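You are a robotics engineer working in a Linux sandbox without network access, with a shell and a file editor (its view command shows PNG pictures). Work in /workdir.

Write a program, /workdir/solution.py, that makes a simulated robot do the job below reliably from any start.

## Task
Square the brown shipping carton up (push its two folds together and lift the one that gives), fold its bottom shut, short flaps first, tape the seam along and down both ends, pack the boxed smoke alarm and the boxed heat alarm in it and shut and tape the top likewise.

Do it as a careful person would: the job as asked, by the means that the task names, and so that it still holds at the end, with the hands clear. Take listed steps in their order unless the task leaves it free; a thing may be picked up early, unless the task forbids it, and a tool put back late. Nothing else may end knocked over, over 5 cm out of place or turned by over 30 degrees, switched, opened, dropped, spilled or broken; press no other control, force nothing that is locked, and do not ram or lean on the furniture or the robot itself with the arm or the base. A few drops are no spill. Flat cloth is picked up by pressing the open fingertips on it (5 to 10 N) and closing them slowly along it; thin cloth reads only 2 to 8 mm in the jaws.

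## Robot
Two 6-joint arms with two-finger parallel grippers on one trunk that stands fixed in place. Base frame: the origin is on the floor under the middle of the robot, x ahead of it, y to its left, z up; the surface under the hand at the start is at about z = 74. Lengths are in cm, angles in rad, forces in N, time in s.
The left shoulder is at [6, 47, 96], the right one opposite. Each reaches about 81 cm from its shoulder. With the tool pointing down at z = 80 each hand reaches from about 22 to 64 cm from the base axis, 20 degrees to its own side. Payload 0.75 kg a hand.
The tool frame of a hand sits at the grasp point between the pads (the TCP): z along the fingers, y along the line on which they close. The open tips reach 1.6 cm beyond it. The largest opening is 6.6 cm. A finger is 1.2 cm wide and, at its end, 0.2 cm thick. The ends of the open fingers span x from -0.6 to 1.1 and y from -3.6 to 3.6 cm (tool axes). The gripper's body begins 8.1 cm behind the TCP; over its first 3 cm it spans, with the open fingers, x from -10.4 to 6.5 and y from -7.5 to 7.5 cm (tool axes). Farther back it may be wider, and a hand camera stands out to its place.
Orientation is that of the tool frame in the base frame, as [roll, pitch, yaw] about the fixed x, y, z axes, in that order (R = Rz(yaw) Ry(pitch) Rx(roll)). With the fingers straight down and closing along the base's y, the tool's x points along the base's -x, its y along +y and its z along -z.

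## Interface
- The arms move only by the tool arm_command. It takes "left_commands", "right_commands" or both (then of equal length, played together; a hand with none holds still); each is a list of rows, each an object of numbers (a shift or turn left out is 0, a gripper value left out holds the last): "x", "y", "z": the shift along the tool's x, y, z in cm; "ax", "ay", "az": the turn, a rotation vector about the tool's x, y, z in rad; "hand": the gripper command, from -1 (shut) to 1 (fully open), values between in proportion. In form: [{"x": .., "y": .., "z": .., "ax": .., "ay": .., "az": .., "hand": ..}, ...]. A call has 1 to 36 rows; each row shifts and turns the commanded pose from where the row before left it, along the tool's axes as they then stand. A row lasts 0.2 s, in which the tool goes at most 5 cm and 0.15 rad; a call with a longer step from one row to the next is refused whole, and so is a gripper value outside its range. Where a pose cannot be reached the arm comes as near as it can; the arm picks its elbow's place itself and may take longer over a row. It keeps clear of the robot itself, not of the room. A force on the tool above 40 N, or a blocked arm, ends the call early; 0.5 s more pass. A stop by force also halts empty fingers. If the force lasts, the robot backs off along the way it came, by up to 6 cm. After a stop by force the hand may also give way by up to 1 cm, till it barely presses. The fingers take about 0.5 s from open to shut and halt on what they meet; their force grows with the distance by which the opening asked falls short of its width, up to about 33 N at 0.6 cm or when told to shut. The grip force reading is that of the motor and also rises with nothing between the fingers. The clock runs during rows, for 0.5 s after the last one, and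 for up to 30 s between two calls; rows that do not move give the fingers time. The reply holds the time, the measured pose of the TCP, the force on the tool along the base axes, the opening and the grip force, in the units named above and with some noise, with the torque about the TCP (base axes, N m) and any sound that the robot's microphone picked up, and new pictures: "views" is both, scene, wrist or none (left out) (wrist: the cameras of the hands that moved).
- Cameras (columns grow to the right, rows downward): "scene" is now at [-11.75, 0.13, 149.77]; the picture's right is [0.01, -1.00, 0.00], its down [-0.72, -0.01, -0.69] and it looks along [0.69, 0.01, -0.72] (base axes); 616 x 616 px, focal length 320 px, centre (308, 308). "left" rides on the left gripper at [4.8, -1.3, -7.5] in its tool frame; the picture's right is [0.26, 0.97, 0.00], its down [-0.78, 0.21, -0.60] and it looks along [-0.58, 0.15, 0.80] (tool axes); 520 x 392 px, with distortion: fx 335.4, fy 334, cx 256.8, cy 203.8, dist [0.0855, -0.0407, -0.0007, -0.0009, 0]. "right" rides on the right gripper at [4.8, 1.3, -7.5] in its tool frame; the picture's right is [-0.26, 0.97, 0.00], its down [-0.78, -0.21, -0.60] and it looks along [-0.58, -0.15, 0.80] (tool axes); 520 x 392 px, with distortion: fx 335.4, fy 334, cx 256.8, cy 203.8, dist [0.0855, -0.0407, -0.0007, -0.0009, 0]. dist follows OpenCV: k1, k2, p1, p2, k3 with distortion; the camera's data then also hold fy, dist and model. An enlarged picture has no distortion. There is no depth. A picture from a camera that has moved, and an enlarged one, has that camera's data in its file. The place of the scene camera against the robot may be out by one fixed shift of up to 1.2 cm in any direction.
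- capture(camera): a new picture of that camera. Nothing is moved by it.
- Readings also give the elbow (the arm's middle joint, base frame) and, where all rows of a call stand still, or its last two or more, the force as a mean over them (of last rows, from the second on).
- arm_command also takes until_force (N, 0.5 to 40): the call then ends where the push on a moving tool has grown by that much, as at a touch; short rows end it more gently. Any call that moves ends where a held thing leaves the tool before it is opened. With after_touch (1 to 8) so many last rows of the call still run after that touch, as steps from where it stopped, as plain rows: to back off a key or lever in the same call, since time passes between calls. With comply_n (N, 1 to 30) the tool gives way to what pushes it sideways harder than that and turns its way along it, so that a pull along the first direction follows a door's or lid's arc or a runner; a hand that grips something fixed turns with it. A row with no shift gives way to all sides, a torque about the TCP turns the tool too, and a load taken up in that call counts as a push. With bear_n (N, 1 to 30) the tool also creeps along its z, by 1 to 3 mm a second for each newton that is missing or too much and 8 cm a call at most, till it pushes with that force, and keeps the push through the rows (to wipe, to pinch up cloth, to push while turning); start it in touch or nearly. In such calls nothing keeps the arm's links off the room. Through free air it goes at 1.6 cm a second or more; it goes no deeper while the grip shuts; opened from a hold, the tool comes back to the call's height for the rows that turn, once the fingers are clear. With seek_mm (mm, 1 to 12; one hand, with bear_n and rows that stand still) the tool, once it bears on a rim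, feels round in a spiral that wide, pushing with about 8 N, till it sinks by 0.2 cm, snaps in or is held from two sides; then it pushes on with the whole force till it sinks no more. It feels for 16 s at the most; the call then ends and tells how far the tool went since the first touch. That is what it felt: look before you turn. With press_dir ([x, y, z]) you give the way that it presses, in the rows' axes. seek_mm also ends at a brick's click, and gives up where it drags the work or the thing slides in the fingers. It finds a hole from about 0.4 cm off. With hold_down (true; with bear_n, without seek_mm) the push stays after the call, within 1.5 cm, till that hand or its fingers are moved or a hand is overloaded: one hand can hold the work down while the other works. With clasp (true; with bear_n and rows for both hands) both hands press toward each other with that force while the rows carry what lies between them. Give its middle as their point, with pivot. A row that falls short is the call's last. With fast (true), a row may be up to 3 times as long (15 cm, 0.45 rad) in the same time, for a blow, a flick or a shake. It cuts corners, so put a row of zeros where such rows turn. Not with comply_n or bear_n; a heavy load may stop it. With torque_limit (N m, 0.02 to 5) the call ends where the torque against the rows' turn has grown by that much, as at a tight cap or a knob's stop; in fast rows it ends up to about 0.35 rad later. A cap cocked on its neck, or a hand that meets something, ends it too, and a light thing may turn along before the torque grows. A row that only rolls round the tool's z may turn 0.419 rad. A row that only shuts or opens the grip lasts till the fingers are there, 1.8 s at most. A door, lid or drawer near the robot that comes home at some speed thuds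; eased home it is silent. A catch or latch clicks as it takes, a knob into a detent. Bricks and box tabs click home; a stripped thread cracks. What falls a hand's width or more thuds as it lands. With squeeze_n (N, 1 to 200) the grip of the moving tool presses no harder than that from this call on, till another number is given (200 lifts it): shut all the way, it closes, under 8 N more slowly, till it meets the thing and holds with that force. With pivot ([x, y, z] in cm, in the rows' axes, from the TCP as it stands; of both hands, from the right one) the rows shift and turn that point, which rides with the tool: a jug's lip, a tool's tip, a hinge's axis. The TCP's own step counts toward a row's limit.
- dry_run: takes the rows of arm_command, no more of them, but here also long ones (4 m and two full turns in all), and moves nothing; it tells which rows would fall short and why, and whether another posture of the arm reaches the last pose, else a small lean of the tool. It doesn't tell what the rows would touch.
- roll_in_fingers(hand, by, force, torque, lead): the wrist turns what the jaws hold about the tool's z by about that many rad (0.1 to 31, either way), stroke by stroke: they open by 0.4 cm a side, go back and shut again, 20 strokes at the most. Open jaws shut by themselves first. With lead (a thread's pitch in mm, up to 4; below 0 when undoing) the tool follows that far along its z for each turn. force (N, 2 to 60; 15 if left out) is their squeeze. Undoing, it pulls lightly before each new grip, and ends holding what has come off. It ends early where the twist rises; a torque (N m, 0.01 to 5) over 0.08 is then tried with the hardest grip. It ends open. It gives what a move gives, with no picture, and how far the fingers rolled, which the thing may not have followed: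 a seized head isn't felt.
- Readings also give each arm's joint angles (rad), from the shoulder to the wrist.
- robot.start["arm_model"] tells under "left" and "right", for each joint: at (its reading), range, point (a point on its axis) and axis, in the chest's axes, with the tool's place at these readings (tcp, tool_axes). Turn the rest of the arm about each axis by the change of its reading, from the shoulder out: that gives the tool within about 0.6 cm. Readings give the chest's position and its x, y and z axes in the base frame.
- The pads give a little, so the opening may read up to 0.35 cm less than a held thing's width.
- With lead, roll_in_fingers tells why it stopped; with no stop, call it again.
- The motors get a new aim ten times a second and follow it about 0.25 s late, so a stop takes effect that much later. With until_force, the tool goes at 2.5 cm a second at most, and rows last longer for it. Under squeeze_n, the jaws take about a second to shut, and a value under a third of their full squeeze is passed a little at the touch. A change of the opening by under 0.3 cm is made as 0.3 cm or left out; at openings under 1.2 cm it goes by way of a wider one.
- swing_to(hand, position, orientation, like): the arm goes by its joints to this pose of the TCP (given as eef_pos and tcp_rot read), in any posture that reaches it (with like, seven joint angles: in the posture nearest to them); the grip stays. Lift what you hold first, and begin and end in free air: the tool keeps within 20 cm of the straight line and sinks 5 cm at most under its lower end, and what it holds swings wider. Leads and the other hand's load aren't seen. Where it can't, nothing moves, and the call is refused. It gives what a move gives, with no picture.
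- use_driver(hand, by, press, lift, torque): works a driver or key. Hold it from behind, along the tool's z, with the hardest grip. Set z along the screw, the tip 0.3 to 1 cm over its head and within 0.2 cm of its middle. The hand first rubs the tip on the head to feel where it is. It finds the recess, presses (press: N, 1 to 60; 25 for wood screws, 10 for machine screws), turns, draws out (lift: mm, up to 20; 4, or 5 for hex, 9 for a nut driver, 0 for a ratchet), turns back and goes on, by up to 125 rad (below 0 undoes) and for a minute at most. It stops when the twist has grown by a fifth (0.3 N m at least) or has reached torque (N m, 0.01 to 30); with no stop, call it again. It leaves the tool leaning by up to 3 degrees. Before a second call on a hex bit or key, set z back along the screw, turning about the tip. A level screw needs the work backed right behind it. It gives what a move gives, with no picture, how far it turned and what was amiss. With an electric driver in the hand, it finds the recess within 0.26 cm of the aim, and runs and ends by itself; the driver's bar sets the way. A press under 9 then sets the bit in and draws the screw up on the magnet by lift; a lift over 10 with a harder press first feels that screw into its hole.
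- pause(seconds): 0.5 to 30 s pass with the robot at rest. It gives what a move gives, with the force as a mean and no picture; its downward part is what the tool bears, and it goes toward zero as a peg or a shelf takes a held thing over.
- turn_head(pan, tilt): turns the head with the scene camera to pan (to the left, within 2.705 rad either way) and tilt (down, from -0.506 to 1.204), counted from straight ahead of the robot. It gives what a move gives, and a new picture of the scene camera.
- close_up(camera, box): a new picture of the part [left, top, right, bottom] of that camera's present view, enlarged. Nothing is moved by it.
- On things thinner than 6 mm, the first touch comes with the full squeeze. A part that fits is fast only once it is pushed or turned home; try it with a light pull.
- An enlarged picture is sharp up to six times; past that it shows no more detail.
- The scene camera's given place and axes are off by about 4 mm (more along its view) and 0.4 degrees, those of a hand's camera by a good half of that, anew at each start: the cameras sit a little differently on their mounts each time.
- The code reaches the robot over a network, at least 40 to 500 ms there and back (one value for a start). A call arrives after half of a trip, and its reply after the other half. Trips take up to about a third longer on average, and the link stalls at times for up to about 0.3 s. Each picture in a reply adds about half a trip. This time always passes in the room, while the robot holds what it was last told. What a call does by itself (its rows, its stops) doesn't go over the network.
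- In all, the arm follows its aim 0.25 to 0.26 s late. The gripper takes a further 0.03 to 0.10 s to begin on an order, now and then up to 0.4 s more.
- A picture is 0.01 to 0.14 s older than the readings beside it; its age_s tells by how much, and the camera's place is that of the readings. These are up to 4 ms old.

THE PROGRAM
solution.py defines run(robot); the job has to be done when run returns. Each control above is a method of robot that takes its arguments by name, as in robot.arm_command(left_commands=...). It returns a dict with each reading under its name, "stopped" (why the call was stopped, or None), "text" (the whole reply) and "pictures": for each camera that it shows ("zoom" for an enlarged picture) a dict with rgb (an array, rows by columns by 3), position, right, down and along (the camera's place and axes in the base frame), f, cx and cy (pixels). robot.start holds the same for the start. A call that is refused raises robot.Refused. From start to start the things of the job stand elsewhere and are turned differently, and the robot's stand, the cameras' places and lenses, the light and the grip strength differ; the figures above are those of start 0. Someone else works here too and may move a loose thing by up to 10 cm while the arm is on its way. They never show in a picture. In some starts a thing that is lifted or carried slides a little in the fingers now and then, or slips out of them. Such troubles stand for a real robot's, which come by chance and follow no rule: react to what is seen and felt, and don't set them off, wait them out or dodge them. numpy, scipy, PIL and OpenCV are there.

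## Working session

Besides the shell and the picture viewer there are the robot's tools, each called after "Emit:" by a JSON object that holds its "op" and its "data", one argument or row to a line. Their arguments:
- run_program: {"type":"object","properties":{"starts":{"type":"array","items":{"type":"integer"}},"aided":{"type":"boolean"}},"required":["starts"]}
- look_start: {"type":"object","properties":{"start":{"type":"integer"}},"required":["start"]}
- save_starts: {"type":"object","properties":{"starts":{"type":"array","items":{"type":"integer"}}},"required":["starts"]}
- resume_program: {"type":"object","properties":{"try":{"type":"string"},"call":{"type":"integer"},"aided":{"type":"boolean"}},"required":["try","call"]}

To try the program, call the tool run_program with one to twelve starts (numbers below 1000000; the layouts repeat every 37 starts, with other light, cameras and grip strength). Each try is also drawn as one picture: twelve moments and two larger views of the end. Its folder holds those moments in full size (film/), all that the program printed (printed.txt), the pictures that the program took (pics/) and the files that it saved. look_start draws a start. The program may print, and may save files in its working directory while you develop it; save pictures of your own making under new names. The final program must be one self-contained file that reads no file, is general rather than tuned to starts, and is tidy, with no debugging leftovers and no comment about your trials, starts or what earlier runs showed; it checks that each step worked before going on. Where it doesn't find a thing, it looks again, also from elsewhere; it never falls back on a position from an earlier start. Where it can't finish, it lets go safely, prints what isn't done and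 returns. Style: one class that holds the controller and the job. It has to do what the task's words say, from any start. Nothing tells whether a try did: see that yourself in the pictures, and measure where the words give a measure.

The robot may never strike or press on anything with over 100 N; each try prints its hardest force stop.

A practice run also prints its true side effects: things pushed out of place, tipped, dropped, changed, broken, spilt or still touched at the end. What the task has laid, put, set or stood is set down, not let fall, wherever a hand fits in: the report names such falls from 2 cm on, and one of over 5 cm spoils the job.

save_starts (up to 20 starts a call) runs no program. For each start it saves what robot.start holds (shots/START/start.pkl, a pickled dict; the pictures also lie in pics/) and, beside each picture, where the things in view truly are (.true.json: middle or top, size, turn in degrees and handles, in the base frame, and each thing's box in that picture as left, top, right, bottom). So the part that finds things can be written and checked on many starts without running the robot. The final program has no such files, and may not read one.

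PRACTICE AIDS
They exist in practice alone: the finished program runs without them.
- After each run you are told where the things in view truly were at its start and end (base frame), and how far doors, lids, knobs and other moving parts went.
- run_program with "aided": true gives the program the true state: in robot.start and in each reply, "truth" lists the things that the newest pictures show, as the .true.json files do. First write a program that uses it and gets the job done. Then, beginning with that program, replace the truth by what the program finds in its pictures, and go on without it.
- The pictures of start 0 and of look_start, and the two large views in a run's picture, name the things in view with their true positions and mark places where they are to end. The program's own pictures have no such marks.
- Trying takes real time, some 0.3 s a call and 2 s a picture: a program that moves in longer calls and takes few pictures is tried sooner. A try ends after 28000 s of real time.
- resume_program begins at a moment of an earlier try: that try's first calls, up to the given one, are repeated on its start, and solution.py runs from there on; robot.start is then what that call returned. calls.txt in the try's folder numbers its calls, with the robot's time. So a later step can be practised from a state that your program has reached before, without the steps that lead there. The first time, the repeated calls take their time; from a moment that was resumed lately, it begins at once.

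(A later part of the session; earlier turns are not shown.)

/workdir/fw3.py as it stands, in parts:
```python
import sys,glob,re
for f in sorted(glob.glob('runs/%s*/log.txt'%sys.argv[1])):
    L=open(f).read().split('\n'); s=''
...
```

View /workdir/m.png

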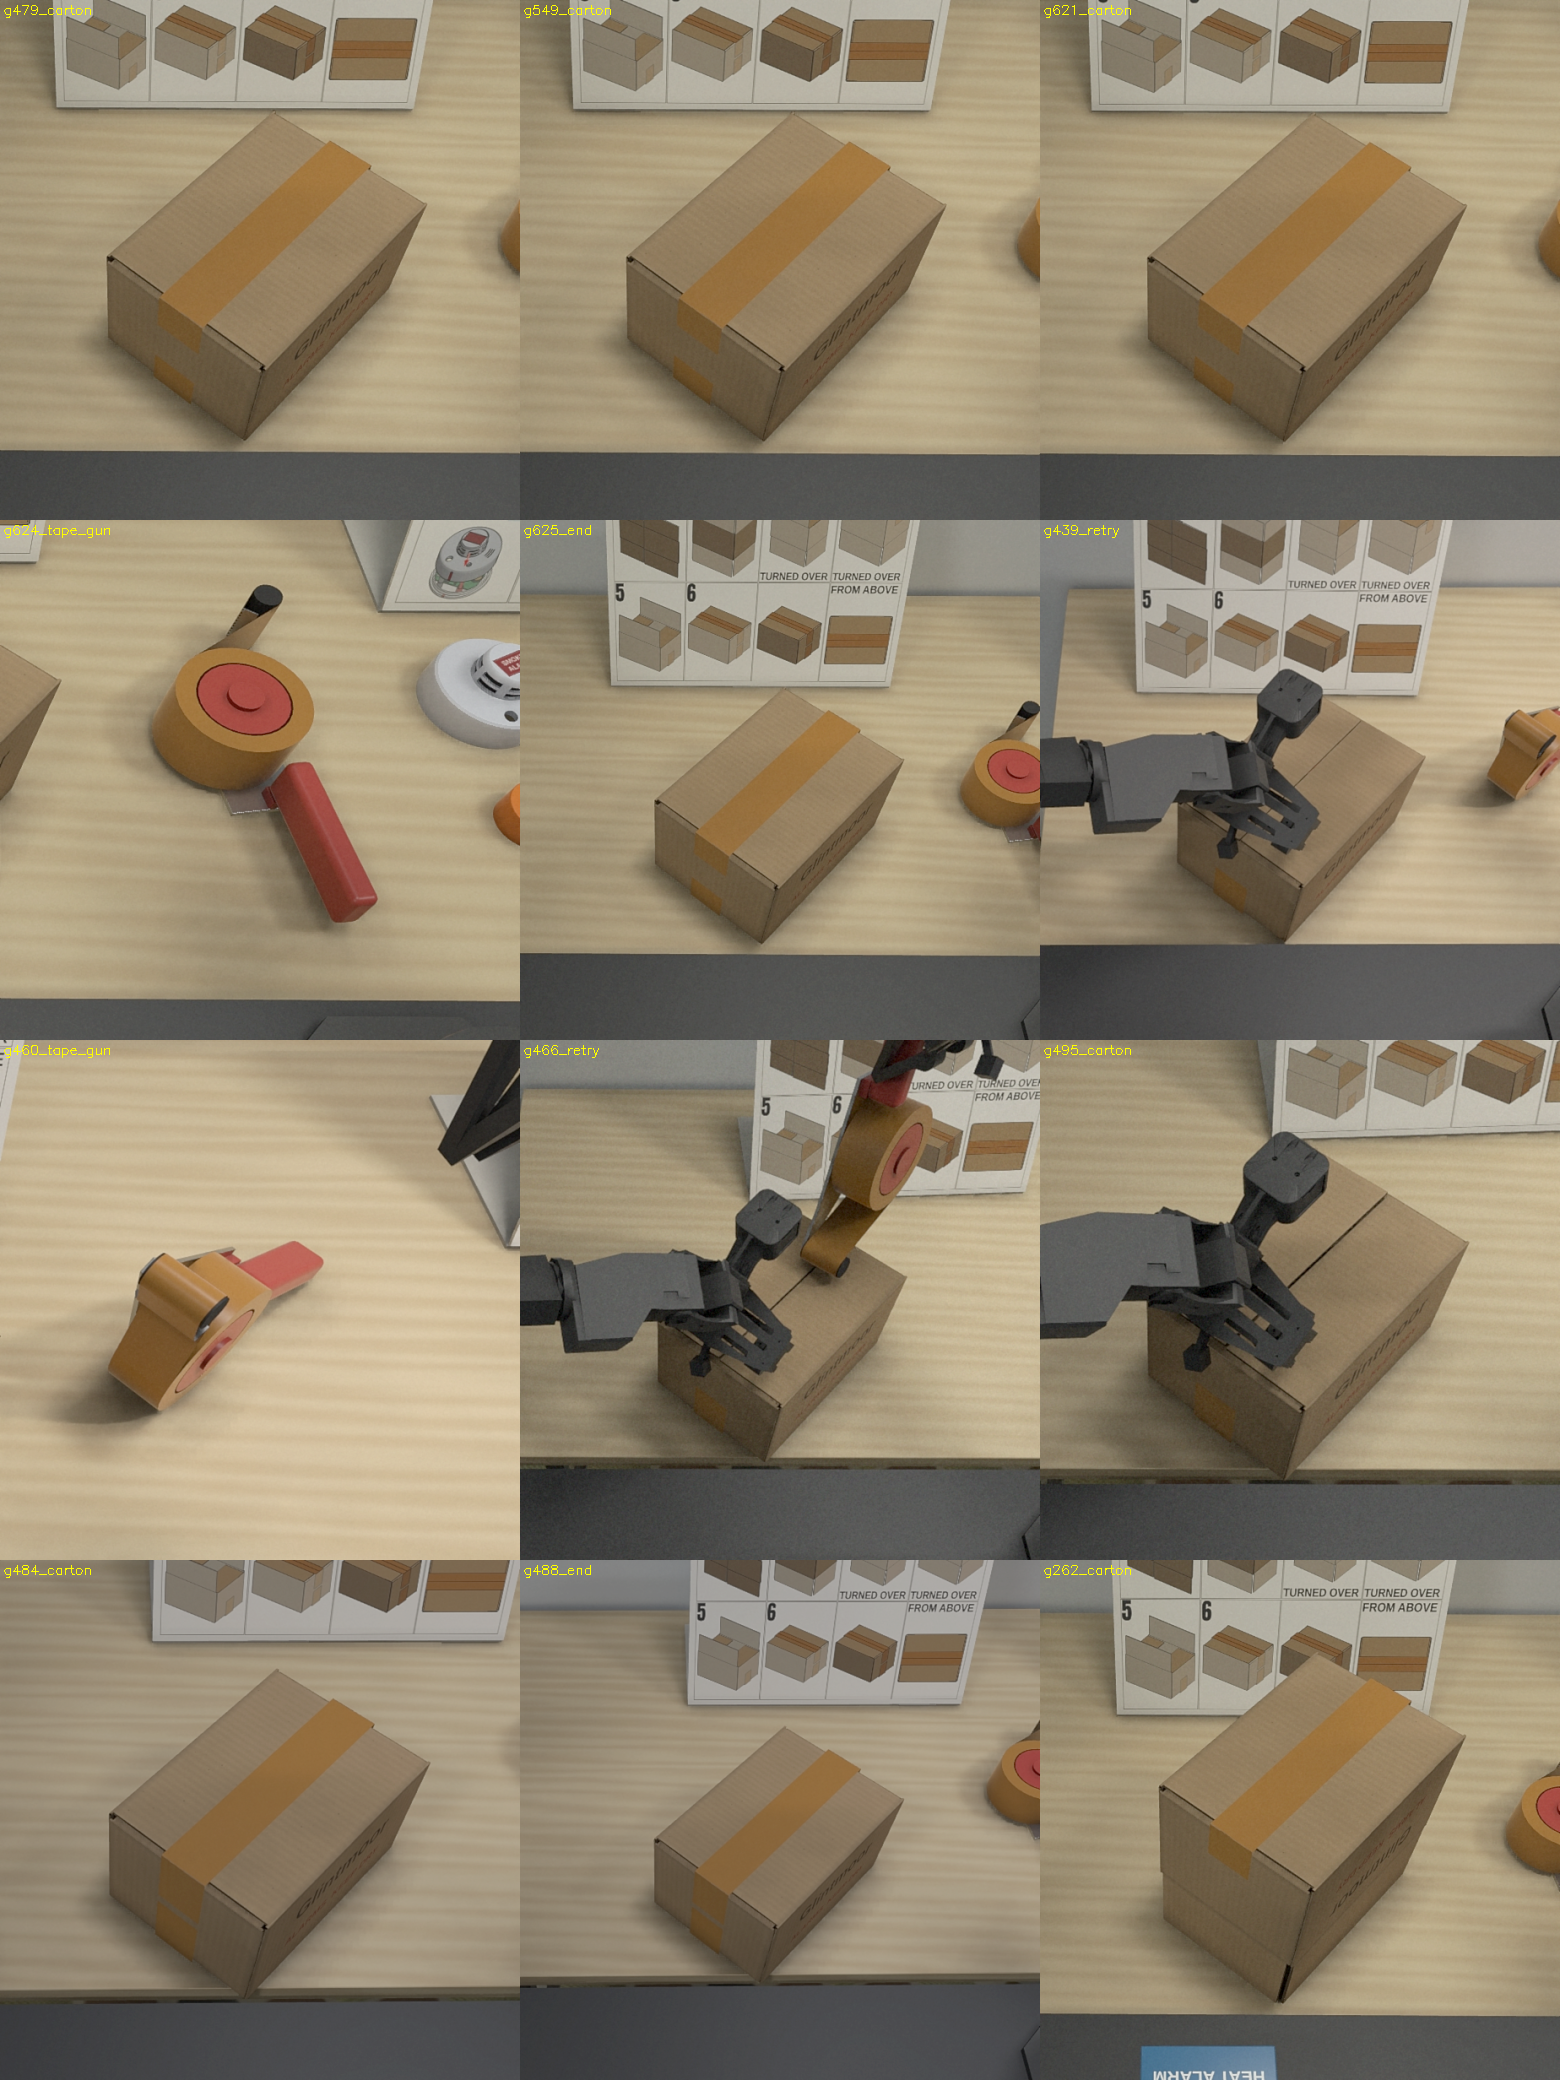

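```bash
cd /workdir; sed -n 1,75p src/e_job.py; sed -n 515,562p src/e_job.py; sed -n 778,830p src/e_job.py
```

```text
    # ------------------------------------------------------------------------ the boxes

    @staticmethod
    def on_box(place, grasp, height=0.0, jaw=0.0, weight=BOX_WEIGHT):
        """The aim for a grasp, which is given in the box's frame, with the box that high over the place."""
        return Aim(place.at(*grasp.pos) + height * UP, place.rot @ grasp.rot, jaw, np.r_[weight * UP, 0, 0, 0])

    def other_boxes(self, name):
        return [self.seen[other][1] for other in self.unpacked if other != name]

    def plan_parking(self, box, others, slot):
        """The hand, the grasp and the place in the slot with which a box is moved most easily."""
        best = None
        for hand, yaw, lean, tilt in product(SIDE, (0, 180), range(-50, 51, 10), (0, -8, 8)):
            grasp = Aim(vec(0, 0, BOX[2] - 1.8), rz(yaw) @ rx(tilt) @ ry(lean) @ DOWN)
            aim = self.on_box(box, grasp)
            taking = joint_margin(hand, [aim, aim.shifted(12 * UP)])
            if taking < 0.1:
                continue
            points = outline_at(aim)
            room = min([clearance(points, other, BOX) for other in others] + [points[:, 2].min() - TABLE])
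            beyond = points[points[:, 2] < TABLE + 28, 0].max() - max(box.origin[0] + 4, 54)
            for place in (Place(slot, 90), Place(slot, -90)):
                margin = min(taking, joint_margin(hand, [self.on_box(place, grasp, h) for h in (0, 7)]))
                cost = (abs(lean) + 4 * abs(tilt) + 4 * max(beyond, 0) + 40 * max(1.5 - room, 0)
                        + 100 * max(0.4 - margin, 0))
                if margin > 0.1 and (best is None or cost < best[0]):
                    best = cost, hand, grasp, place
        if best is None:
            raise Trouble("a box is out of reach")
        return best[1:]

    def take_box(self, name, box, hand, grasp):
        """Takes a box, aiming by the hand's own camera at the last; gives the place that it had."""
        self.astray.add(name)
        self.travel(**{hand: self.on_box(box, grasp, 9, OPEN, 0)})
        self.move(**{hand: self.on_box(box, grasp, 6, OPEN, 0)})
        self.settle(hand)
        place, share = self.look_from(hand).fit(self.seen[name][0], box)
        self.note("q wrist", box.local(place.origin), place.yaw - box.yaw, share)
        if share < 0.4 or place.distance(box) > 3 or abs(place.yaw - box.yaw) > 15:
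            raise Trouble(f"the {name} has been moved")
        self.move(1.0, **{hand: self.on_box(place, grasp, 4.5, OPEN, 0)})
        self.settle(hand)
        self.move(1.0, **{hand: self.on_box(place, grasp, 0, OPEN, 0)})
        self.check_arrival(hand)
        self.grip(hand, BOX[1] - 0.2, lambda: self.carry_box(hand, grasp, place, 14))
        return place

    def carry_box(self, hand, grasp, place, height):
        self.travel(**{hand: self.on_box(place, grasp, height)})
        self.set_down(hand, grasp, place)

    def set_down(self, hand, grasp, place):
        self.move(1.0, **{hand: self.on_box(place, grasp, 1.0)})
        self.settle(hand)
        self.move(0.5, **{hand: self.on_box(place, grasp, -0.3, weight=0)})
        self.release(hand)
        self.move(2.0, **{hand: self.on_box(place, grasp, 7, OPEN, 0)})

    @staticmethod
    def at_side(hand, box, posture, spot, gap=0.0, push=0.0):
        """The back of a shut finger on a side of a fallen box; the spot is y and z in the box's frame."""
        end = SIDE[hand] * np.sign(sin(box.yaw))
        rot = rz(wrap(box.yaw - 90, 180)) @ leaning(hand, 36, *posture)
        return Aim.touching(box.at(end * (BOX[0] / 2 + gap), *spot), rot, TIP, 0,
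                            push * (0.1 * UP - end * box.rot[:, 0]))

    def plan_tipping(self, box, others):
        """How much room the hands have to raise the box's end that is toward y, and their best postures."""
        def room(hand, posture):
            aims = [self.at_side(hand, box, posture, spot, gap) for spot in (*TIPPING, (0, 24)) for gap in (0, 5)]
            points = np.vstack([outline_at(aim, 0) for aim in aims])
            gaps = [clearance(points, other, BOX) for other in others] + [clearance(points, *DECK_BLOCK) - 0.5]
        bend = self.find_carton(end)
        self.note("folded", bend)
        if bend < 30:
            raise Trouble("the flaps did not stay folded")

    # ------------------------------------------------------------------------ taping

    @staticmethod
    def gun_aim(place, height=0.0, jaw=0.0, weight=GUN_WEIGHT):
        """The right hand on the handle of the gun, which is that high over the place."""
        return Aim.touching(place.at(*GUN_MIDDLE) + height * UP, place.rot @ GUN_GRASP.rot,
                            (GUN_MIDDLE - GUN_GRASP.pos) @ GUN_GRASP.rot, jaw, weight * UP)

    def within_reach(self, gun):
        """The gun turned about its handle by as little as keeps the arm off its limits and off the robot's body."""
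        handle = gun.at(*GUN_GRASP.pos)
        for twist in (0, 6, 12, 18, -6, -12, -18):
            place = Place(handle + rz(twist) @ (gun.origin - handle), gun.yaw + twist)
            aims = [self.gun_aim(place, height) for height in (0, 7, 30)]
            x, y, _ = aims[0].pos - HAND * aims[0].rot[:, 2]
            if joint_margin("right", aims) > 0.12 and (x > WRIST_ROOM[0] or y < WRIST_ROOM[1]):
                return place
        return None

    @staticmethod
    def on_butt(place, side, yaw, angle, pitch, height=0.0, jaw=0.0):
        """The right hand on the end of the handle, which is raised about the gun's tip by that angle."""
        spot = place.at(GUN_TIP - GUN_SPAN * cos(angle), side * GUN_GRASP.pos[1],
                        GUN_MIDDLE[2] * cos(angle) + GUN_SPAN * sin(angle) + height)
        return Aim(spot, place.rot @ ry(pitch) @ rz(yaw) @ DOWN, jaw, np.r_[GUN_WEIGHT * sin(angle) * UP, 0, 0, 0])

    def relay_gun(self, gun, side):
        """Lifts the gun so that it hangs, turns it, and lays it down in its place; side is -1 if it is upside down."""
        def taking(yaw, pitch, twist):
            return partial(self.on_butt, gun, side, yaw + twist, pitch=pitch)

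        def laying(yaw, twist, angle, height=0.0, jaw=0.0):
            home = Place(self.gun_home.origin, self.gun_home.yaw + twist)
            return self.on_butt(home, 1, yaw + 90 - 90 * side, angle, np.interp(angle, [0, 90], [15, -30]), height, jaw)

        def lay_down():
            self.travel(right=laying(yaw, home_twist, 90, 7))
            self.move(1.0, right=laying(yaw, home_twist, 90, 1.5))
            self.touch_down("right")
            self.move(1.5, right=[laying(yaw, home_twist, angle) for angle in range(85, -1, -5)])
            self.release("right", 5.5)
            self.move(2.0, right=laying(yaw, home_twist, 0, 20, 5.5))
            self.go_home("right")
                self.take_gun(gun)
                self.return_gun()
        raise Trouble("the tape gun is not back in its place")

    def shows_tape(self, end):
        """Whether tape, more orange than the board beside it, shows all along the seam and down the near end wall."""
        def orange(lanes, y, z):
            return np.median(view.sample(view.tint, np.array([self.carton.at(x, y, z) for x in lanes])) @ vec(0, 1, 1))

        self.find_carton(end)
        view = self.look(self.carton.origin, 18)
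        strip = [(y, 1.5 * BOARD) for y in np.arange(-11, 11.1, 0.5)] + [(END, z) for z in np.arange(-1, -5.1, -0.5)]
        contrast = [orange((-1, 0, 1), *spot) - orange((-7, -6, -5, 5, 6, 7), *spot) for spot in strip]
        self.note("taped", sliding_window_view(contrast, 4).max(axis=1).min())
        return sliding_window_view(contrast, 4).max(axis=1).min() > 0.17

    # ------------------------------------------------------------------------ the job

    def get_ready(self):
        for hand in SIDE:
            self.swing(hand, self.reading(hand).shifted(UP))
        self.go_home(*SIDE)
        self.calibrate()
        self.gun_home = self.find_gun()

    def steps(self):
        return [("getting ready", self.get_ready),
                ("setting the boxes aside", lambda: self.persist(self.park_boxes, tries=6)),
                ("squaring the carton up", lambda: self.persist(self.square_up, tries=8)),
                ("standing the carton bottom up", lambda: self.persist(self.stand_up)),
                ("folding the bottom shut", lambda: self.persist(self.fold_shut, "bottom")),
                ("taping the bottom", lambda: self.persist(self.tape, "bottom", tries=5)),
                ("turning the carton over", lambda: self.persist(self.turn_over)),
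                ("packing the alarms", self.pack),
                ("folding the top shut", lambda: self.persist(self.fold_shut, "top")),
                ("taping the top", lambda: self.persist(self.tape, "top", tries=5))]

    def run(self):
        steps = self.steps()
        for index, (_, step) in enumerate(steps):
            try:
                step()
            except (Trouble, self.robot.Refused) as trouble:
                print(f"Not done, because {trouble}: " + ", ".join(name for name, _ in steps[index:]) + ".")
                with suppress(Trouble, self.robot.Refused):
                    self.clear_hands()
                return


def run(robot):
    CartonPacker(robot).run()
```

```bash
cd /workdir && cat src/d_see.py; cat src/b_vision.py
```

```text
    # ------------------------------------------------------------------------ looking

    def look(self, centre=None, size=0):
        """The scene, or so many centimetres all round a point of it."""
        if centre is None or self.overview is None:
            picture = self.robot.capture(camera="scene")["pictures"]["scene"]
            self.overview = View(picture, self.correction, self.table_tint)
        if centre is None:
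            return self.overview
        limit = vec(*self.overview.tint.shape[1::-1])
        half = min(size * self.overview.scale(centre), limit.min() / 2)
        middle = np.clip(self.overview.pixels(centre), half, limit - half)
        box = np.r_[middle - half, middle + half].astype(int).tolist()
        return View(self.robot.close_up(camera="scene", box=box)["pictures"]["zoom"], self.correction, self.table_tint)

    def look_at(self, shape, place, *form):
        points = np.vstack(sum(shape(UP, *form).values(), []))
        low, high = points.min(axis=0), points.max(axis=0)
        return self.look(place.at(*(low + high) / 2), np.linalg.norm(high - low) / 2 + 7)

    def look_from(self, hand):
        """What the camera of a hand at rest shows."""
        picture = self.robot.close_up(camera=hand, box=HAND_VIEW)["pictures"]["zoom"]
        read, pose = self.reading(hand), self.measured(hand)
        rot = pose.rot @ read.rot.T
        placed = {axis: rot @ picture[axis] for axis in ("right", "down", "along")}
        placed["position"] = pose.pos + rot @ (picture["position"] - read.pos)
        return View({**picture, **placed}, np.zeros(6), self.table_tint)

    def face(self, pan=0.0, tilt=1.1):
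        self.reply = self.robot.turn_head(pan=pan, tilt=tilt)
        self.overview = View(self.reply["pictures"]["scene"], self.correction, self.table_tint)

    def edge_on(self, hand, point, lean, forward_lean):
        """Shut fingertips at that point, turned so that the scene camera sees their sharp outline."""
        along = leaning(hand, lean, 0, forward_lean)[:, 2]
        closing = unit(np.cross(along, point - self.overview.position))
        return Aim.touching(point, np.column_stack([np.cross(closing, along), closing, along]), TIP, 0)

    def sight_fingertips(self):
        """Shows the fingertips to the scene camera in many postures; gives the clear sightings."""
        sightings = []
        for x, spread, z, *leans in POSTURES:
            middle = vec(x, -8, z)
            self.travel(**{hand: self.edge_on(hand, middle + vec(0, side * spread, 0), *leans)
                           for hand, side in SIDE.items()})
            view = self.look(middle, spread + 8)
            for hand in SIDE:
                pixel, match = view.fingertips(self.reading(hand))
                self.note("tip", hand, self.tool_point(hand, TIP), (pixel - view.pixels(self.tool_point(hand, TIP))) / view.scale(middle), match)
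                if match > 0.75:
                    sightings.append((hand, self.reading(hand), view, pixel))
        self.go_home(*SIDE)
        return sightings

    def calibrate(self):
        """Learns the table's colour, how the camera sits and how far the joints stand from what they read."""
        self.face()
        tint = self.overview.sample(self.overview.tint, cuboid(range(28, 54), range(-70, 10), [TABLE]))
        tint = tint[tint[:, 2] > 0.6 * np.percentile(tint[:, 2], 60)]
        self.table_tint = np.median(tint[tint[:, 1] < np.percentile(tint[:, 1], 20) + 0.03], axis=0)

        def misses(values):
            self.correction = values[:6] * CAMERA_PLAY
            self.offset = dict(zip(SIDE, values[6:].reshape(2, 6) * JOINT_PLAY))
            for hand, reading, view, pixel in sightings:
                view.correct(self.correction)
                pose = offset_pose(hand, reading, self.offset[hand])
                tip = pose.pos + pose.rot @ SEEN_TIP
                yield (view.pixels(tip) - pixel) / view.scale(tip)

        def errors(values):
            spreads = np.ravel(list(misses(values))) / 0.12
            return np.r_[spreads / (1 + spreads ** 2 / 4) ** 0.25, values]

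        sightings = []
        for _ in range(3):
            self.offset = {hand: np.zeros(6) for hand in SIDE}
            sightings += self.sight_fingertips()
            for limit in (1.0, 0.5, 0.5):
                values = least_squares(errors, np.zeros(18)).x
                sightings = [seen for seen, miss in zip(sightings, list(misses(values))) if np.hypot(*miss) < limit]
            self.note("calibrated", len(sightings), self.correction * np.repeat([1, 57.3], 3), *[57.3 * o for o in self.offset.values()], np.std(list(misses(values))))
            if all(sum(seen[0] == hand for seen in sightings) >= 7 for hand in SIDE):
                self.overview = None
                return
        raise Trouble("the fingertips were not seen clearly")

    def find(self, name, shape, spots, yaws, forms=((),), guess=None):
        """Looks for a thing where it is expected, then all over, then with the head turned; gives place and form."""
        for gaze in ((), (), (0.35, 0.95), (-0.45, 0.95)):
            if gaze:
                self.face(*gaze)
            guess = guess or self.look().search(shape, spots, yaws, forms)
            *found, share = self.look_at(shape, *guess).fit(shape, *guess) if guess else [0]
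            if gaze:
                self.face()
            self.note("seen", name, *found[:1], share, *found[1:])
            if share > 0.3 and found[0].distance(guess[0]) < 5:
                self.seen[name] = (lambda eye: shape(eye, *found[1:])), found[0]
                return found
            guess = None
        raise Trouble(f"the {name} was not found")

    def confirm(self, name):
        """Checks that a thing is where it was found, as far as the hands next to it let that be seen."""
        shape, place = self.seen[name]
        view = self.look_at(shape, place)
        best = view.fit(shape, place)[0]
        (area, share), (best_area, _) = view.cover(shape, place), view.cover(shape, best)
        self.note("still", place, best, area, best_area, share)
        leeway = 1.2 if name == "carton" else 0.5
        if share < 0.05 or best_area > min(1.1 * area + 1.5, area + 18) and best.distance(place) > leeway:
            raise Trouble(f"the {name} has been moved")

    def find_box(self, name):
        return self.find(name, box_shape(BOXES[name], self.bands[name]), BOX_SPOTS, range(0, 180, 30))[0]

    def find_fallen(self, name):
        """The place of a box or the gun if it looks more as if it had fallen over than as it should."""
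        def best(shape):
            guess = self.look().search(shape, spots, range(0, 360, 30), [()])
            return self.look_at(shape, *guess).fit(shape, *guess) if guess else (None, 0)

        if name not in self.astray:
            return None
        if name in BOXES:
            fallen, usual, spots = fallen_box_shape(BOXES[name]), box_shape(BOXES[name], self.bands[name]), BOX_SPOTS
        else:
            fallen, usual, spots = flipped_gun_shape, gun_shape, GUN_SPOTS
        place, share = best(fallen)
        self.note("fallen", name, place, share, best(usual)[1], loud=True)
        if share < max(best(usual)[1], 0.2):
            return None
        self.seen[name] = fallen, place
        return place

    def find_gun(self):
        return self.find("tape gun", gun_shape, GUN_SPOTS, range(-180, 180, 20))[0]

    def find_tube(self, guess=None):
        """The place of the lying carton, and the angle of its short walls."""
        spots = cuboid(range(24, 60, 4), range(-44, 24, 4), [TABLE])
        tube, angle = self.find("carton", tube_shape, spots, range(-45, 46, 15), [[2], [25], [55], [88]], guess)
        return tube, np.clip(angle, 0, 135)

    def find_carton(self, end, is_open=False):
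        """Notes where the carton stands with that end up; gives how far its upper long flaps are bent in."""
        spots = cuboid(range(22, 60, 3), range(-36, 20, 3), [HINGES[end]])
        shape, bend = partial(carton_shape, hinges=HINGES[end]), 0 if is_open else 62
        place = self.carton.level(HINGES[end])
        yaws = place.yaw + np.arange(-45, 46, 15)
        self.carton, bend = self.find("carton", shape, spots, yaws, [[bend]], (place, bend))
        return bend


# ---------------------------------------------------------------------------- seeing
# A shape is a function of the camera's place in the thing's own frame. It gives, for each
# colour, the convex solids of that colour as sets of points.

def cuboid(xs, ys, zs):
    return np.array(list(product(xs, ys, zs)), float)


SHUT_FINGERS = np.vstack([cuboid((-0.35, 0.35), (-0.1, 0.1), [1.6]), cuboid((-1.5, 1.5), (-1.35, 1.35), [-1.5])])

BOX_SPOTS = np.vstack([cuboid(range(-14, 18, 2), range(-24, 24, 2), [DECK]),
                       cuboid(range(20, 72, 2), range(-44, 42, 2), [TABLE])])
GUN_SPOTS = cuboid(range(20, 64, 2), range(-80, -20, 2), [TABLE])

HAND_VIEW = [0, 0, 520, 392]  # all of a hand camera's picture
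SEEN_TIP = vec(0, 0, 1.25)  # where a picture shows them to end
CAMERA_PLAY = vec(0.8, 0.8, 0.8, 0.006, 0.006, 0.006)  # how far the camera may be off (cm, rad) ...
JOINT_PLAY = np.radians([0.5, 0.3, 0.4, 2, 2, 2])  # ... and the joints
# Where the fingertips are shown: x, distance to either side, z, lean and forward lean.
POSTURES = ((28, 30, 102, 0, 10), (26, 14, 94, 0, 25), (34, 12, 96, 0, 15), (36, 6, 92, 45, -5),
            (38, 8, 94, 50, -15), (26, 6, 98, 60, 20), (26, 26, 102, 60, 25), (38, 28, 92, 40, 35),
            (36, 30, 94, 35, -20), (26, 30, 102, 25, -10))


def box_shape(colour, band):
    x, y, z = BOX / vec(2, 2, 1)

    def shape(eye):
        sides = [cuboid([end], (-y, y), (0, z)) for end in (-x, x) if eye[0] / end > 1]
        return {colour: [cuboid((-x, x), (-y, y), (z - band, z))] + sides}
    return shape


def fallen_box_shape(colour):
    """A box on one of its broad faces, its top toward y."""
    x, z, y = BOX / vec(2, 1, 2)

    def shape(eye):
        sides = [cuboid([end], (-y, y), (0, z)) for end in (-x, x) if eye[0] / end > 1]
        sides += [cuboid((-x, x), [end], (0, z)) for end in (-y, y) if eye[1] / end > 1]
        return {colour: [cuboid((-x, x), (y - BAND, y), [z])] + sides, "white": [cuboid((-x, x), (-y, y - BAND), [z])]}
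    return shape


def cylinder(x, y, radius, zs):
    return np.array([(x + radius * cos(a), y + radius * sin(a), z) for z in zs for a in range(0, 360, 15)])


def gun_shape(eye):
    handle = np.array([(x, -1.69 + 1.2 * cos(a), 2.9 + 1.8 * sin(a))
                       for x in (-15.35, -2.2) for a in range(0, 360, 30)])
    roll, roller = cylinder(3.8, 0.92, 5.35, (0.55, 5.35)), cylinder(*GUN_ROLLER[:2], 1.1, (0.55, 5.35))
    if abs(unit(eye)[2]) < 0.3:  # edge on
        return {"handle": [handle], "tape": [np.vstack([roll, roller])]}
    return {"handle": [handle], "roll": [roll]}


def flipped_gun_shape(eye):
    """The gun upside down, with its side plate over the roll."""
    shape = {colour: [solid * vec(1, -1, -1) + 2 * GUN_MIDDLE for solid in solids]
             for colour, solids in gun_shape(UP).items()}
    return {**shape, "white": [np.array([(14, 5, 5.7), (6.2, -2.4, 5.7), (-3.5, -1.8, 5.7), (-3.5, 3.6, 5.7)])]}


def tube_shape(eye, angle):
    """The carton lying on a long wall, its short walls at that angle; flat, it has its middle at the origin."""
    angle = np.clip(angle, 0, 135)
    wall, out = WIDTH * vec(cos(angle), sin(angle)), BOARD * vec(-sin(angle), cos(angle))
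    left, right, lift = vec(0, BOARD), vec(LENGTH, BOARD), vec(0, BOARD)
    section = [left - lift, right - lift, right - out, right + wall - out,
               right + wall + lift, left + wall + lift, left + wall + out, left + out]
    return {"card": [np.array([(x, FLAT / 2 - across, z) for across, z in section for x in (-TUBE / 2, TUBE / 2)])]}


def carton_shape(eye, bend, hinges):
    """The standing carton, its upper long flaps bent inward by that angle."""
    bend = np.clip(bend, -25, 90)
    rim = FLANK - FLAP * sin(bend)
    return {"card": [np.vstack([cuboid((-FLANK, FLANK), (-END, END), (TABLE - hinges, 1.2 * BOARD)),
                                cuboid((-rim, rim), (BOARD - END, END - BOARD), [BOARD + FLAP * cos(bend)])])]}


def tints(rgb):
    """Brightness, redness and yellowness of each pixel; shadows change only the first."""
    red, green, blue = cv2.split(np.log(cv2.GaussianBlur(rgb.astype(np.float32), (0, 0), 0.9) + 4))
    return np.dstack([np.maximum(red, blue), red - green, green - blue])


class View:
    """A picture from a camera whose place and axes are put right by `correction`."""

    def __init__(self, picture, correction, table_tint=np.zeros(3)):
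        self.picture, self.tint = picture, tints(picture["rgb"]) - table_tint.astype(np.float32)
        self.correct(correction)
        light, red, yellow = cv2.split(self.tint)
        grey = np.clip(-5 * (red + yellow + 0.1), 0, 1) * (red > -0.35)
        doubt = 1 - grey * np.clip(0.1 - light, 0.6, 0.9)  # grey may be the robot, in front of the thing
        deck = self.mask([cuboid((0, DECK_EDGE), (-70, 70), [DECK])], 0, light.shape[::-1])
        glare = np.where(yellow < -0.12, np.interp(light, [-1.2, -0.3, 0.2], [-1, 0, 0.2]), -1)

        def evidence(excess):
            excess = np.clip(excess, -1, 1)
            return np.where(excess < 0, excess * doubt, excess)

        is_red, is_tape = (red - 0.6 * yellow - 0.3) / 0.15, np.minimum(yellow - 0.22, red - 0.15) / 0.06
        is_card = np.minimum((red + 0.6 * yellow - 0.06) / 0.03, -is_red)
        self.evidence = {"card": np.where(deck, -0.1, evidence(is_card)),
                         "red": np.maximum(evidence(is_red), glare),
                         "blue": np.maximum(evidence((-red - 0.38) / 0.1), glare),
                         "white": np.minimum(2 * grey - 1, np.clip(5 * (light + 0.6), -1, 1)),
                         "handle": evidence(is_red),
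                         "tape": evidence(is_tape),
                         "roll": evidence(np.maximum(is_red, is_tape)),
                         "dark": np.clip(np.minimum(-5 * (light + 0.95), 8 * (red + 0.4)), -1, 1)}

    def correct(self, correction):
        self.position = self.picture["position"] + correction[:3]
        self.axes = turn(correction[3:]) @ np.array([self.picture[axis] for axis in ("right", "down", "along")])

    def pixels(self, points):
        seen = (points - self.position) @ self.axes.T
        return self.picture["f"] * seen[..., :2] / seen[..., 2:] + vec(self.picture["cx"], self.picture["cy"])

    def scale(self, point):
        """Pixels to the centimetre at that point."""
        return self.picture["f"] / ((point - self.position) @ self.axes[2])

    def sample(self, layer, points):
        columns, rows = np.clip(self.pixels(points), 0, vec(*layer.shape[1::-1]) - 1).astype(int).T
        return layer[rows, columns]

    def mask(self, solids, corner, size):
        mask = np.zeros(size[::-1], np.uint8)
        for solid in solids:
            pixels = np.clip(self.pixels(solid) - corner - 0.5, -1e4, 1e4)
            outline = cv2.convexHull(np.round(16 * pixels).astype(np.int32))
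            cv2.fillConvexPoly(mask, outline, 1, shift=4)
        return mask

    def cover(self, shape, place, *form):
        """The evidence within a shape's outline, roughly in square centimetres and as a share of it."""
        total, area, rot = 0.0, 1.0, place.rot
        for colour, solids in shape(place.local(self.position), *form).items():
            layer, solids = self.evidence[colour], [place.origin + solid @ rot.T for solid in solids]
            pixels = self.pixels(np.vstack(solids))
            low = np.clip(pixels.min(axis=0).astype(int) - 1, 0, np.array(layer.shape[::-1]) - 1)
            high = np.clip(pixels.max(axis=0).astype(int) + 2, low + 1, layer.shape[::-1])
            mask = self.mask(solids, low, high - low)
            total += float((layer[low[1]:high[1], low[0]:high[0]] * mask).sum())
            area += cv2.countNonZero(mask)
        return total * ((self.position[2] - TABLE) / self.picture["f"]) ** 2, total / area

    def climb(self, shape, posed, count):
        """The values near zero at which `posed` puts the shape over the most evidence."""
        values = np.zeros(count)
        for size in (2, -0.6, 0.3):
            simplex = values + size * np.eye(count + 1, count, -1)
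            values = minimize(lambda values: -self.cover(shape, *posed(values))[0], values, method="Nelder-Mead",
                              options={"initial_simplex": simplex, "xatol": 0.03, "fatol": 0.3}).x
        return values

    def fit(self, shape, guess, *form):
        """The best place near the guess and the best form, and their share of evidence."""
        def posed(values):
            return (Place(guess.at(*values[:2], 0), guess.yaw + 4 * values[2]), *(form + 4 * values[3:]))

        best = posed(self.climb(shape, posed, 3 + len(form)))
        return (*best, self.cover(shape, *best)[1])

    def fit_grasp(self, shape, pose, grasp):
        """How a thing sits between pads that close along its y, and the share of evidence."""
        def slid(values):
            return Aim(grasp.pos + vec(values[0], 0, values[1]), ry(3 * values[2]) @ grasp.rot)

        best = slid(self.climb(shape, lambda values: [Frame.held(pose, slid(values))], 3))
        return best, self.cover(shape, Frame.held(pose, best))[1]

    def search(self, shape, spots, yaws, forms):
        """The likeliest place and form of a shape whose first solid is over one of the spots."""
        guesses = []
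        for form in forms:
            colour, solids = next(iter(shape(UP, *form).items()))
            middle = solids[0].mean(axis=0)
            layer = cv2.dilate(self.evidence[colour], np.ones((5, 5)))
            guesses += [(Place(spot - rz(yaw) @ (middle * vec(1, 1, 0)), yaw), *form) for yaw in yaws
                        for spot in spots[self.sample(layer, spots + middle[2] * UP) > 0.5]]
        guesses = sorted(guesses, key=lambda guess: -self.cover(shape, *guess)[0])[:5]
        fits = [self.fit(shape, *guess)[:-1] for guess in guesses]
        return max(fits, key=lambda fit: self.cover(shape, *fit)[0], default=None)

    def fingertips(self, pose):
        """The pixel at which the tips of a hand's shut fingers are seen, and how clearly."""
        tip = pose.pos + pose.rot @ TIP
        radius, reach = (int(size * self.scale(tip)) for size in (1.6, 3.5))
        corner = self.pixels(tip).astype(int) - radius
        disc = cv2.circle(np.zeros((2 * radius + 1,) * 2, np.float32), (radius, radius), radius, 1, -1)
        fingers = self.mask([pose.pos + SHUT_FINGERS @ pose.rot.T], corner, disc.shape)
        template = disc * (fingers - fingers[disc > 0].mean()).astype(np.float32)
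        window = cv2.getRectSubPix(self.evidence["dark"], (2 * (radius + reach) + 1,) * 2,
                                   tuple(map(float, corner + radius)))
        _, match, _, found = cv2.minMaxLoc(cv2.matchTemplate(window, template, cv2.TM_CCORR))
        return self.pixels(tip) + found - reach, match / np.abs(template).sum()
```

```bash
cd /workdir && for f in $(ls -d runs/1[0-4]*_start*/log.txt); do grep -H -B1 -m1 "retry.*slipped\|retry.*slid" $f | tr '\n' ' ' | sed 's/runs\///g; s/\/log.txt//g' | cut -c1-150 | grep . ; done; ls -d runs/1[0-4]*_start*/cp_*100_end* | wc -l; grep -n "def persist" -A32 src/c_motion.py; grep -n "def clear_hands" -A32 src/c_motion.py
```

```text
102_start1-  TEXT 390 stopped in row 6 (right hand): the held thing left the tool; the commanded pose is now the measured one 102_start1:391 retry tap
102_start11-  TEXT 54 stopped in row 6 (left hand): the held thing left the tool; the commanded pose is now the measured one 102_start11:55 retry park
106_start17-  TEXT 251 stopped in row 9 (right hand): the held thing left the tool; the commanded pose is now the measured one 106_start17:252 retry t
106_start23-  TEXT 331 stopped in row 7 (right hand): the held thing left the tool; the commanded pose is now the measured one 106_start23:332 retry p
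116_start25-  TEXT 37 stopped in row 5 (left hand): the held thing left the tool; the commanded pose is now the measured one 116_start25:38 retry park
116_start33-  TEXT 442 stopped in row 4 (right hand): the held thing left the tool; the commanded pose is now the measured one 116_start33:443 retry t
121_start37-  TEXT 39 stopped in row 6 (left hand): the held thing left the tool; the commanded pose is now the measured one 121_start37:40 retry park
121_start39-261 gun held [-0.39 -1.69  2.53] [ 0.   -7.63 -0.  ] 0.46   121_start39:262 retry tape the tape gun has slid in the fingers  | (37.0 -14.8
121_start41-221 gun held [-4.4  -1.69  3.55] [  0.  -13.8   0. ] 0.70   121_start41:222 retry tape the tape gun has slid in the fingers  | (37.6 -14.3
121_start43-  TEXT 533 stopped in row 6 (right hand): the held thing left the tool; the commanded pose is now the measured one 121_start43:534 retry t
121_start48-  TEXT 427 stopped in row 4 (right hand): the held thing left the tool; the commanded pose is now the measured one 121_start48:428 retry t
128_start61-  TEXT 245 stopped in row 9 (right hand): the held thing left the tool; the commanded pose is now the measured one 128_start61:246 retry t
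128_start63-  TEXT 61 stopped in row 7 (left hand): the held thing left the tool; the commanded pose is now the measured one 128_start63:62 retry park
128_start64-429 gun held [-4.9  -1.69  4.85] [  0.   -22.07  -0.  ] 0.62   128_start64:430 retry tape the tape gun has slid in the fingers  | (37.5 -1
133_start90-  TEXT 256 stopped in row 5 (right hand): the held thing left the tool; the commanded pose is now the measured one 133_start90:257 retry t
134_start90-  TEXT 254 stopped in row 13 (right hand): the held thing left the tool; the commanded pose is now the measured one 134_start90:255 retry 
134_start93-  TEXT 198 stopped in row 6 (right hand): the held thing left the tool; the commanded pose is now the measured one 134_start93:199 retry t
134_start98-  TEXT 428 stopped in row 28 (right hand): the held thing left the tool; the commanded pose is now the measured one 134_start98:429 retry 
139_start109-  TEXT 213 stopped in row 1 (right hand): the held thing left the tool; the commanded pose is now the measured one 139_start109:214 retry
142_start109-  TEXT 466 stopped in row 6 (right hand): the held thing left the tool; the commanded pose is now the measured one 142_start109:467 retry
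146_start58-  TEXT 423 stopped in row 6 (right hand): the held thing left the tool; the commanded pose is now the measured one 146_start58:424 retry t
147_start37-  TEXT 244 stopped in row 1 (right hand): the held thing left the tool; the commanded pose is now the measured one 147_start37:245 retry t
147_start90-  TEXT 256 stopped in row 21 (right hand): the held thing left the tool; the commanded pose is now the measured one 147_start90:257 retry 
147_start97-  TEXT 438 stopped in row 16 (right hand): the held thing left the tool; the commanded pose is now the measured one 147_start97:439 retry 
131
284:    def persist(self, action, *args, tries=4):
285-        """Does something that begins by looking, and begins it again if it goes wrong."""
286-        for _ in range(tries - 1):
287-            try:
288-                return action(*args)
289-            except Trouble as trouble:
290-                self.note("retry", action.__name__, trouble, loud=True)
291-                self.clear_hands()
292-        return action(*args)
271:    def clear_hands(self):
272-        """Puts back what is held and takes both hands out of the way."""
273-        holder = self.gripping
274-        if holder and self.opening(holder) > 1:
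275-            self.rise(holder, self.measured(holder), 118)
276-            self.retreat(OTHER[holder])
277-            with suppress(Trouble):
278-                self.put_back()
279-        self.gripping = None
280-        for hand in SIDE:
281-            if np.linalg.norm(self.measured(hand).pos - HOME[hand].pos) > 3:
282-                self.retreat(hand)
283-
284-    def persist(self, action, *args, tries=4):
285-        """Does something that begins by looking, and begins it again if it goes wrong."""
286-        for _ in range(tries - 1):
287-            try:
288-                return action(*args)
289-            except Trouble as trouble:
290-                self.note("retry", action.__name__, trouble, loud=True)
291-                self.clear_hands()
292-        return action(*args)
```

```bash
cd /workdir && cat src/z_dev.py; awk '$1>=228 && $1<=262' runs/147_start98/log.txt | cut -c1-160; grep calibrated runs/147_start98/log.txt runs/134_start98/log.txt | cut -c1-250; grep "gun held\|roll \[-1[23]" runs/134_start98/log.txt | cut -c1-120
```

```text
# ============================================================================ DEV
import sys, base64, json, pickle, time, traceback
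np.set_printoptions(precision=2, suppress=True, linewidth=170)
STATE, FIRST, LAST, NOTES, LOUD = None, 0, 99, True, False
#CONFIG


def fmt(x):
    if isinstance(x, Place): return '(%.1f %.1f %.1f|%.0f)' % (*x.origin, x.yaw)
    if isinstance(x, (float, np.floating)): return '%.2f' % x
    return str(x)


def log(*a, loud=False):
    s = ' '.join(map(fmt, a)); open('log.txt', 'a').write(s + '\n')
    if loud or LOUD: print(s)


class Counting:
    def __init__(self, robot, n):
        self._r, self.n, self.start, self.Refused, self.heard, self.T, self.pic = robot, n, robot.start, robot.Refused, [], {}, None

    def __getattr__(self, name):
        def call(**kw):
            self.n += 1
            r = getattr(self._r, name)(**kw)
            if r.get('pictures'):
                self.pic = next(iter(r['pictures'].values())); self.truth = r.get('truth') or []
                self.T = {t['name'].replace('brown shipping carton ', ''): t for t in self.truth}
            for l in r['text'].split('\n'):
                if l.startswith('heard'):
                    self.heard.append(l[7:])
                    if set(l[7:].replace(',', ' ').split()) - {'rip', 'snap'}: log('  HEARD', self.n, l[:100], loud=True)
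                elif name not in ('dry_run', 'capture', 'close_up', 'turn_head') and not l.startswith(('hardest', 'stops so', 'time', 'left_', 'right_', 'chest', 'head', 'left joints', 'right joints', 'truth')) and l.strip():
                    log('  TEXT', self.n, l[:110], loud='left the tool' not in l)
            return r
        return call


def true_place(T, name, guess):
    if name in BOXES:
        t = T['boxed ' + name]; return Place(vec(*t['centre'][:2], t['foot_top_z'][0]), guess.yaw + wrap(t['yaw'] - guess.yaw, 180))
    if name == 'tape gun':
        t = T['red tape gun']; return Place(vec(*t['centre'][:2], TABLE), t['yaw'])
    if name == 'carton' and guess.origin[2] > 75: return true_carton(T, guess)
    t = T['inside']; p = Place(vec(*t['top'][:2], TABLE), t['yaw'] + 90)
    return Place(p.at(5.7, -8.5, 0), p.yaw)


class Dev(CartonPacker):
    def save(self, tag, **more):
        cam, name = self.robot.pic, 'g%03d_%s' % (self.robot.n, tag.replace(' ', '_'))
        cv2.imwrite(name + '.png', cam['rgb'][:, :, ::-1])
        json.dump({k: (v.tolist() if hasattr(v, 'tolist') else v) for k, v in cam.items() if k != 'rgb'} | {'truth': self.robot.truth, 'corr': self.correction.tolist(), 'tint': self.table_tint.tolist(), 'read': {k: v for k, v in self.reply.items() if k.startswith(('left', 'right'))}} | more, open(name + '.json', 'w'))

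    def state(self):
        T = self.robot.T; g = lambda n, k='now': T.get(n, {}).get(k)
        try: c = fmt(true_carton(T, self.carton))
        except Exception: c = ''
        r = lambda x: '-' if x is None else '%.0f' % x
        if 'back wall' in T and 'left wall' in T and abs(g('left wall', 'centre')[2] - 88.9) > 0.5 and (g('left bottom flap') or 0) < 5: c += ' %s %s' % (np.array(g('left wall', 'centre')), np.array(g('back wall', 'centre')))
        return f"| {c} wall {r(g('left wall'))} B {' '.join(r(g(n + ' bottom flap')) for n in ('left', 'right', 'front', 'back'))} T {' '.join(r(g(n + ' top flap')) for n in ('left', 'right', 'front', 'back'))}" + self.gun_state()

    def gun_state(self):
        t = self.robot.T.get('red tape gun')
        if not t or t['centre'][2] < 82 or 'handles' not in t: return ''
        try: K = true_carton(self.robot.T, self.carton)
        except Exception: return ''
        c, h = K.local(np.array(t['centre']))[0], K.local(np.array(t['handles'][0]))[0]
        return ' gun x %.1f tilt %s' % (c + (c - h) * 1.5, t.get('tilt'))

    def note(self, tag, *a, loud=False):
        s = ''
        if tag == 'seen':
            if isinstance(a[1], Place):
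                self.save(a[0], place=[*a[1].origin, a[1].yaw])
                try:
                    t = true_place(self.robot.T, a[0], a[1]); e = (a[1].origin - t.origin)[:2]; s = 'ERR %.2f %.2f %.1f' % (*e, wrap(a[1].yaw - t.yaw))
                    if a[0] in ('carton', 'lying carton'): s += ' ' + self.state()
                except Exception: pass
        elif tag in ('tip', 'box held', 'gun held'): self.save(tag, offset=[o.tolist() for o in self.offset.values()])
        elif tag == 'still': self.save(tag, place=[*a[0].origin, a[0].yaw])
        elif tag not in ('roll', 'calibrated') and not tag.startswith('q ') and (NOTES is True or any(tag.startswith(n) for n in NOTES) or tag in ('end', 'failed', 'retry')):
            self.look(self.carton.origin if self.carton else vec(38, -10, 80), 30); self.save(tag); s = self.state()
        log(self.robot.n, tag, *a, ' '.join(self.robot.heard), s, loud=loud); self.robot.heard.clear()

    def checkpoint(self, tag):
        st = {k: v for k, v in self.__dict__.items() if k not in ('robot', 'reply', 'overview', 'put_back', 'gun_rest', 'rises', 'seen')}
        plain = lambda v: ({'_t': type(v).__name__, 'v': tuple(v)} if isinstance(v, (Aim, Place)) else {k: plain(x) for k, x in v.items()} if isinstance(v, dict) else v)
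        open('cp_%03d_%s.b64' % (self.robot.n, tag.replace(' ', '_')), 'wb').write(base64.b64encode(pickle.dumps((self.robot.n, plain(st)))))
        log('==', self.robot.n, 't=%.0f' % self.reply['time'], tag)


def true_carton(T, guess):
    yaws = [np.degrees(np.arctan2(t['axis'][1], t['axis'][0])) for n, t in T.items() if 'flap' in n and n[0] in 'fb']
    yaws = yaws or [np.degrees(np.arctan2(t['axis'][1], t['axis'][0])) + 90 for n, t in T.items() if 'flap' in n]
    yaw = guess.yaw + np.mean([wrap(y + 90 - guess.yaw, 180) for y in yaws])
    walls = {n: np.array(T[n]['centre']) for n in ('left wall', 'right wall', 'back wall', 'brown shipping carton') if n in T}
    for a, b in (('left wall', 'right wall'), ('back wall', 'brown shipping carton')):
        if a in walls and b in walls: return Place((walls[a] + walls[b]) / 2, yaw)
    cs = []
    for n, w in walls.items():
        d = rz(yaw) @ (vec(0, 12.17, 0) if n[0] in 'lr' else vec(8.67, 0, 0))
        cs.append(min((w + d, w - d), key=lambda c: np.linalg.norm((c - guess.origin)[:2])))
    return Place(np.mean(cs, axis=0), yaw)


def run(robot):
    n, st = pickle.loads(base64.b64decode(STATE)) if STATE else (0, {})
    job = Dev(Counting(robot, n))
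    rich = lambda v: ({'Aim': Aim, 'Place': Place}[v['_t']](*v['v']) if '_t' in v else {k: rich(x) for k, x in v.items()}) if isinstance(v, dict) else v
    job.__dict__.update(rich(st))
    if 'gun_rest' in st: job.gun_home = job.gun_rest
    try:
        if 'custom' in globals(): return custom(job)
        for i, (name, step) in enumerate(job.steps()):
            if FIRST <= i <= LAST:
                job.checkpoint('%d %s' % (i, name)); step()
        job.checkpoint('%d end' % (LAST + 1)); job.note('end', loud=True)
    except Exception:
        log('FAILED', repr(sys.exc_info()[1])[:200], [f'{f.name}:{f.lineno}' for f in traceback.extract_tb(sys.exc_info()[2])][1:], loud=True); job.note('failed', loud=True)
229 still (46.6 -58.4 74.0|5) (46.6 -58.4 74.0|5) 100.37 100.74 0.91  
230 q arrival 0.32 [-0.12 -0.29 -0.03]  
236 gun held [-5.05 -1.69  2.54] [ 0.   -8.33  0.  ] 0.45  
238 q arrival 0.28 [-0.07  0.23 -0.13]  
242 roll [-13.4  -4.7  -5. ] [0.22 0.48 0.11] rip 
243 roll [-12.9  -1.5  -5. ] [-0.03  0.53  0.01] rip 
244 roll [-12.4   0.   -5. ] [-0.15  0.18 -0.13] rip 
245 roll [-12.4   0.4  -5. ] [-0.14  0.3  -0.12]  
246 roll [-12.4   0.8  -5. ] [0.2  0.57 0.29] rip 
247 roll [-12.4   1.2  -5. ] [0.31 1.12 0.39]  
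248 roll [-12.4   1.6  -5. ] [0.69 3.39 0.68]  
249 roll [-9.2  1.6 -5. ] [0.17 0.42 0.04] rip 
250 roll [-2.   1.6 -5. ] [-0.19  0.25  0.04] rip, rip 
250 on top  
255 roll [10.   1.7 35. ] [-0.1  -0.02 -0.07] rip, rip, rip, rip 
256 roll [11.9  1.6 50. ] [-0.08 -0.4  -0.17] rip 
257 roll [12.7  1.6 56. ] [ 0.02 -0.31 -0.15]  
258 roll [13.2  1.6 56. ] [-0.26  1.05 -1.57]  
258 far edge  
259 roll [13.5 -1.6 65. ] [ 0.15 -0.68 -0.02] rip 
261 roll [12.8 -2.8 65. ] [ 0.23 -0.17  0.33] rip 
runs/147_start98/log.txt:25 calibrated 15 [-0.36 -0.26  0.45  0.16  0.12 -0.06] [-1.57  0.22  0.5   4.26 -0.21  0.  ] [-0.57 -0.18 -0.26  2.1   1.07 -0.  ] 0.10  
runs/147_start98/log.txt:46 calibrated 30 [-0.11 -0.34  0.36  0.25  0.09 -0.15] [-1.96  0.21  0.36  5.1  -0.73 -0.  ] [-0.71 -0.21 -0.14  2.11  1.02  0.  ] 0.07  
runs/134_start98/log.txt:25 calibrated 15 [-0.34 -0.3   0.44  0.16  0.16 -0.05] [-1.57  0.21  0.48  4.3  -0.17 -0.  ] [-0.57 -0.18 -0.26  2.11  0.99  0.  ] 0.10  
runs/134_start98/log.txt:46 calibrated 30 [-0.14 -0.33  0.42  0.24  0.1  -0.18] [-1.97  0.19  0.33  5.19 -0.68 -0.  ] [-0.79 -0.17 -0.16  2.17  1.09  0.  ] 0.07  
220 gun held [-5.06 -1.69  2.63] [ 0.   -8.47  0.  ] 0.46  
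224 roll [-13.4  -4.7  -5. ] [ 0.23  0.27 -0.06] rip 
225 roll [-13.1  -1.5  -5. ] [ 0.01  0.38 -0.22] rip 
226 roll [-12.8   0.   -5. ] [ 0.01  0.18 -0.17] rip 
227 roll [-12.8   0.4  -5. ] [-0.01  0.23 -0.18]  
228 roll [-12.8   0.8  -5. ] [0.15 0.37 0.03] rip 
229 roll [-12.8   1.2  -5. ] [0.42 1.04 0.33]  
230 roll [-12.8   1.6  -5. ] [0.45 1.42 0.37]  
231 roll [-12.8   2.   -5. ] [0.84 4.58 0.38]  
462 gun held [-4.49 -1.69  2.57] [ 0.   -8.75  0.  ] 0.46  
466 roll [-13.4  -4.7  -5. ] [ 0.15  0.04 -0.2 ] rip 
467 roll [-13.4  -1.5  -5. ] [-0.26  0.17 -0.27] rip 
468 roll [-13.2   0.   -5. ] [-0.25  0.16 -0.28] rip 
469 roll [-13.2   0.4  -5. ] [-0.07  0.25 -0.21]  
470 roll [-13.2   0.8  -5. ] [-0.13  0.32 -0.33]  
471 roll [-13.2   1.2  -5. ] [0.17 0.87 0.4 ] rip 
472 roll [-13.2   1.6  -5. ] [0.24 1.23 0.51]  
473 roll [-13.2   2.   -5. ] [0.78 3.92 0.73]  
```

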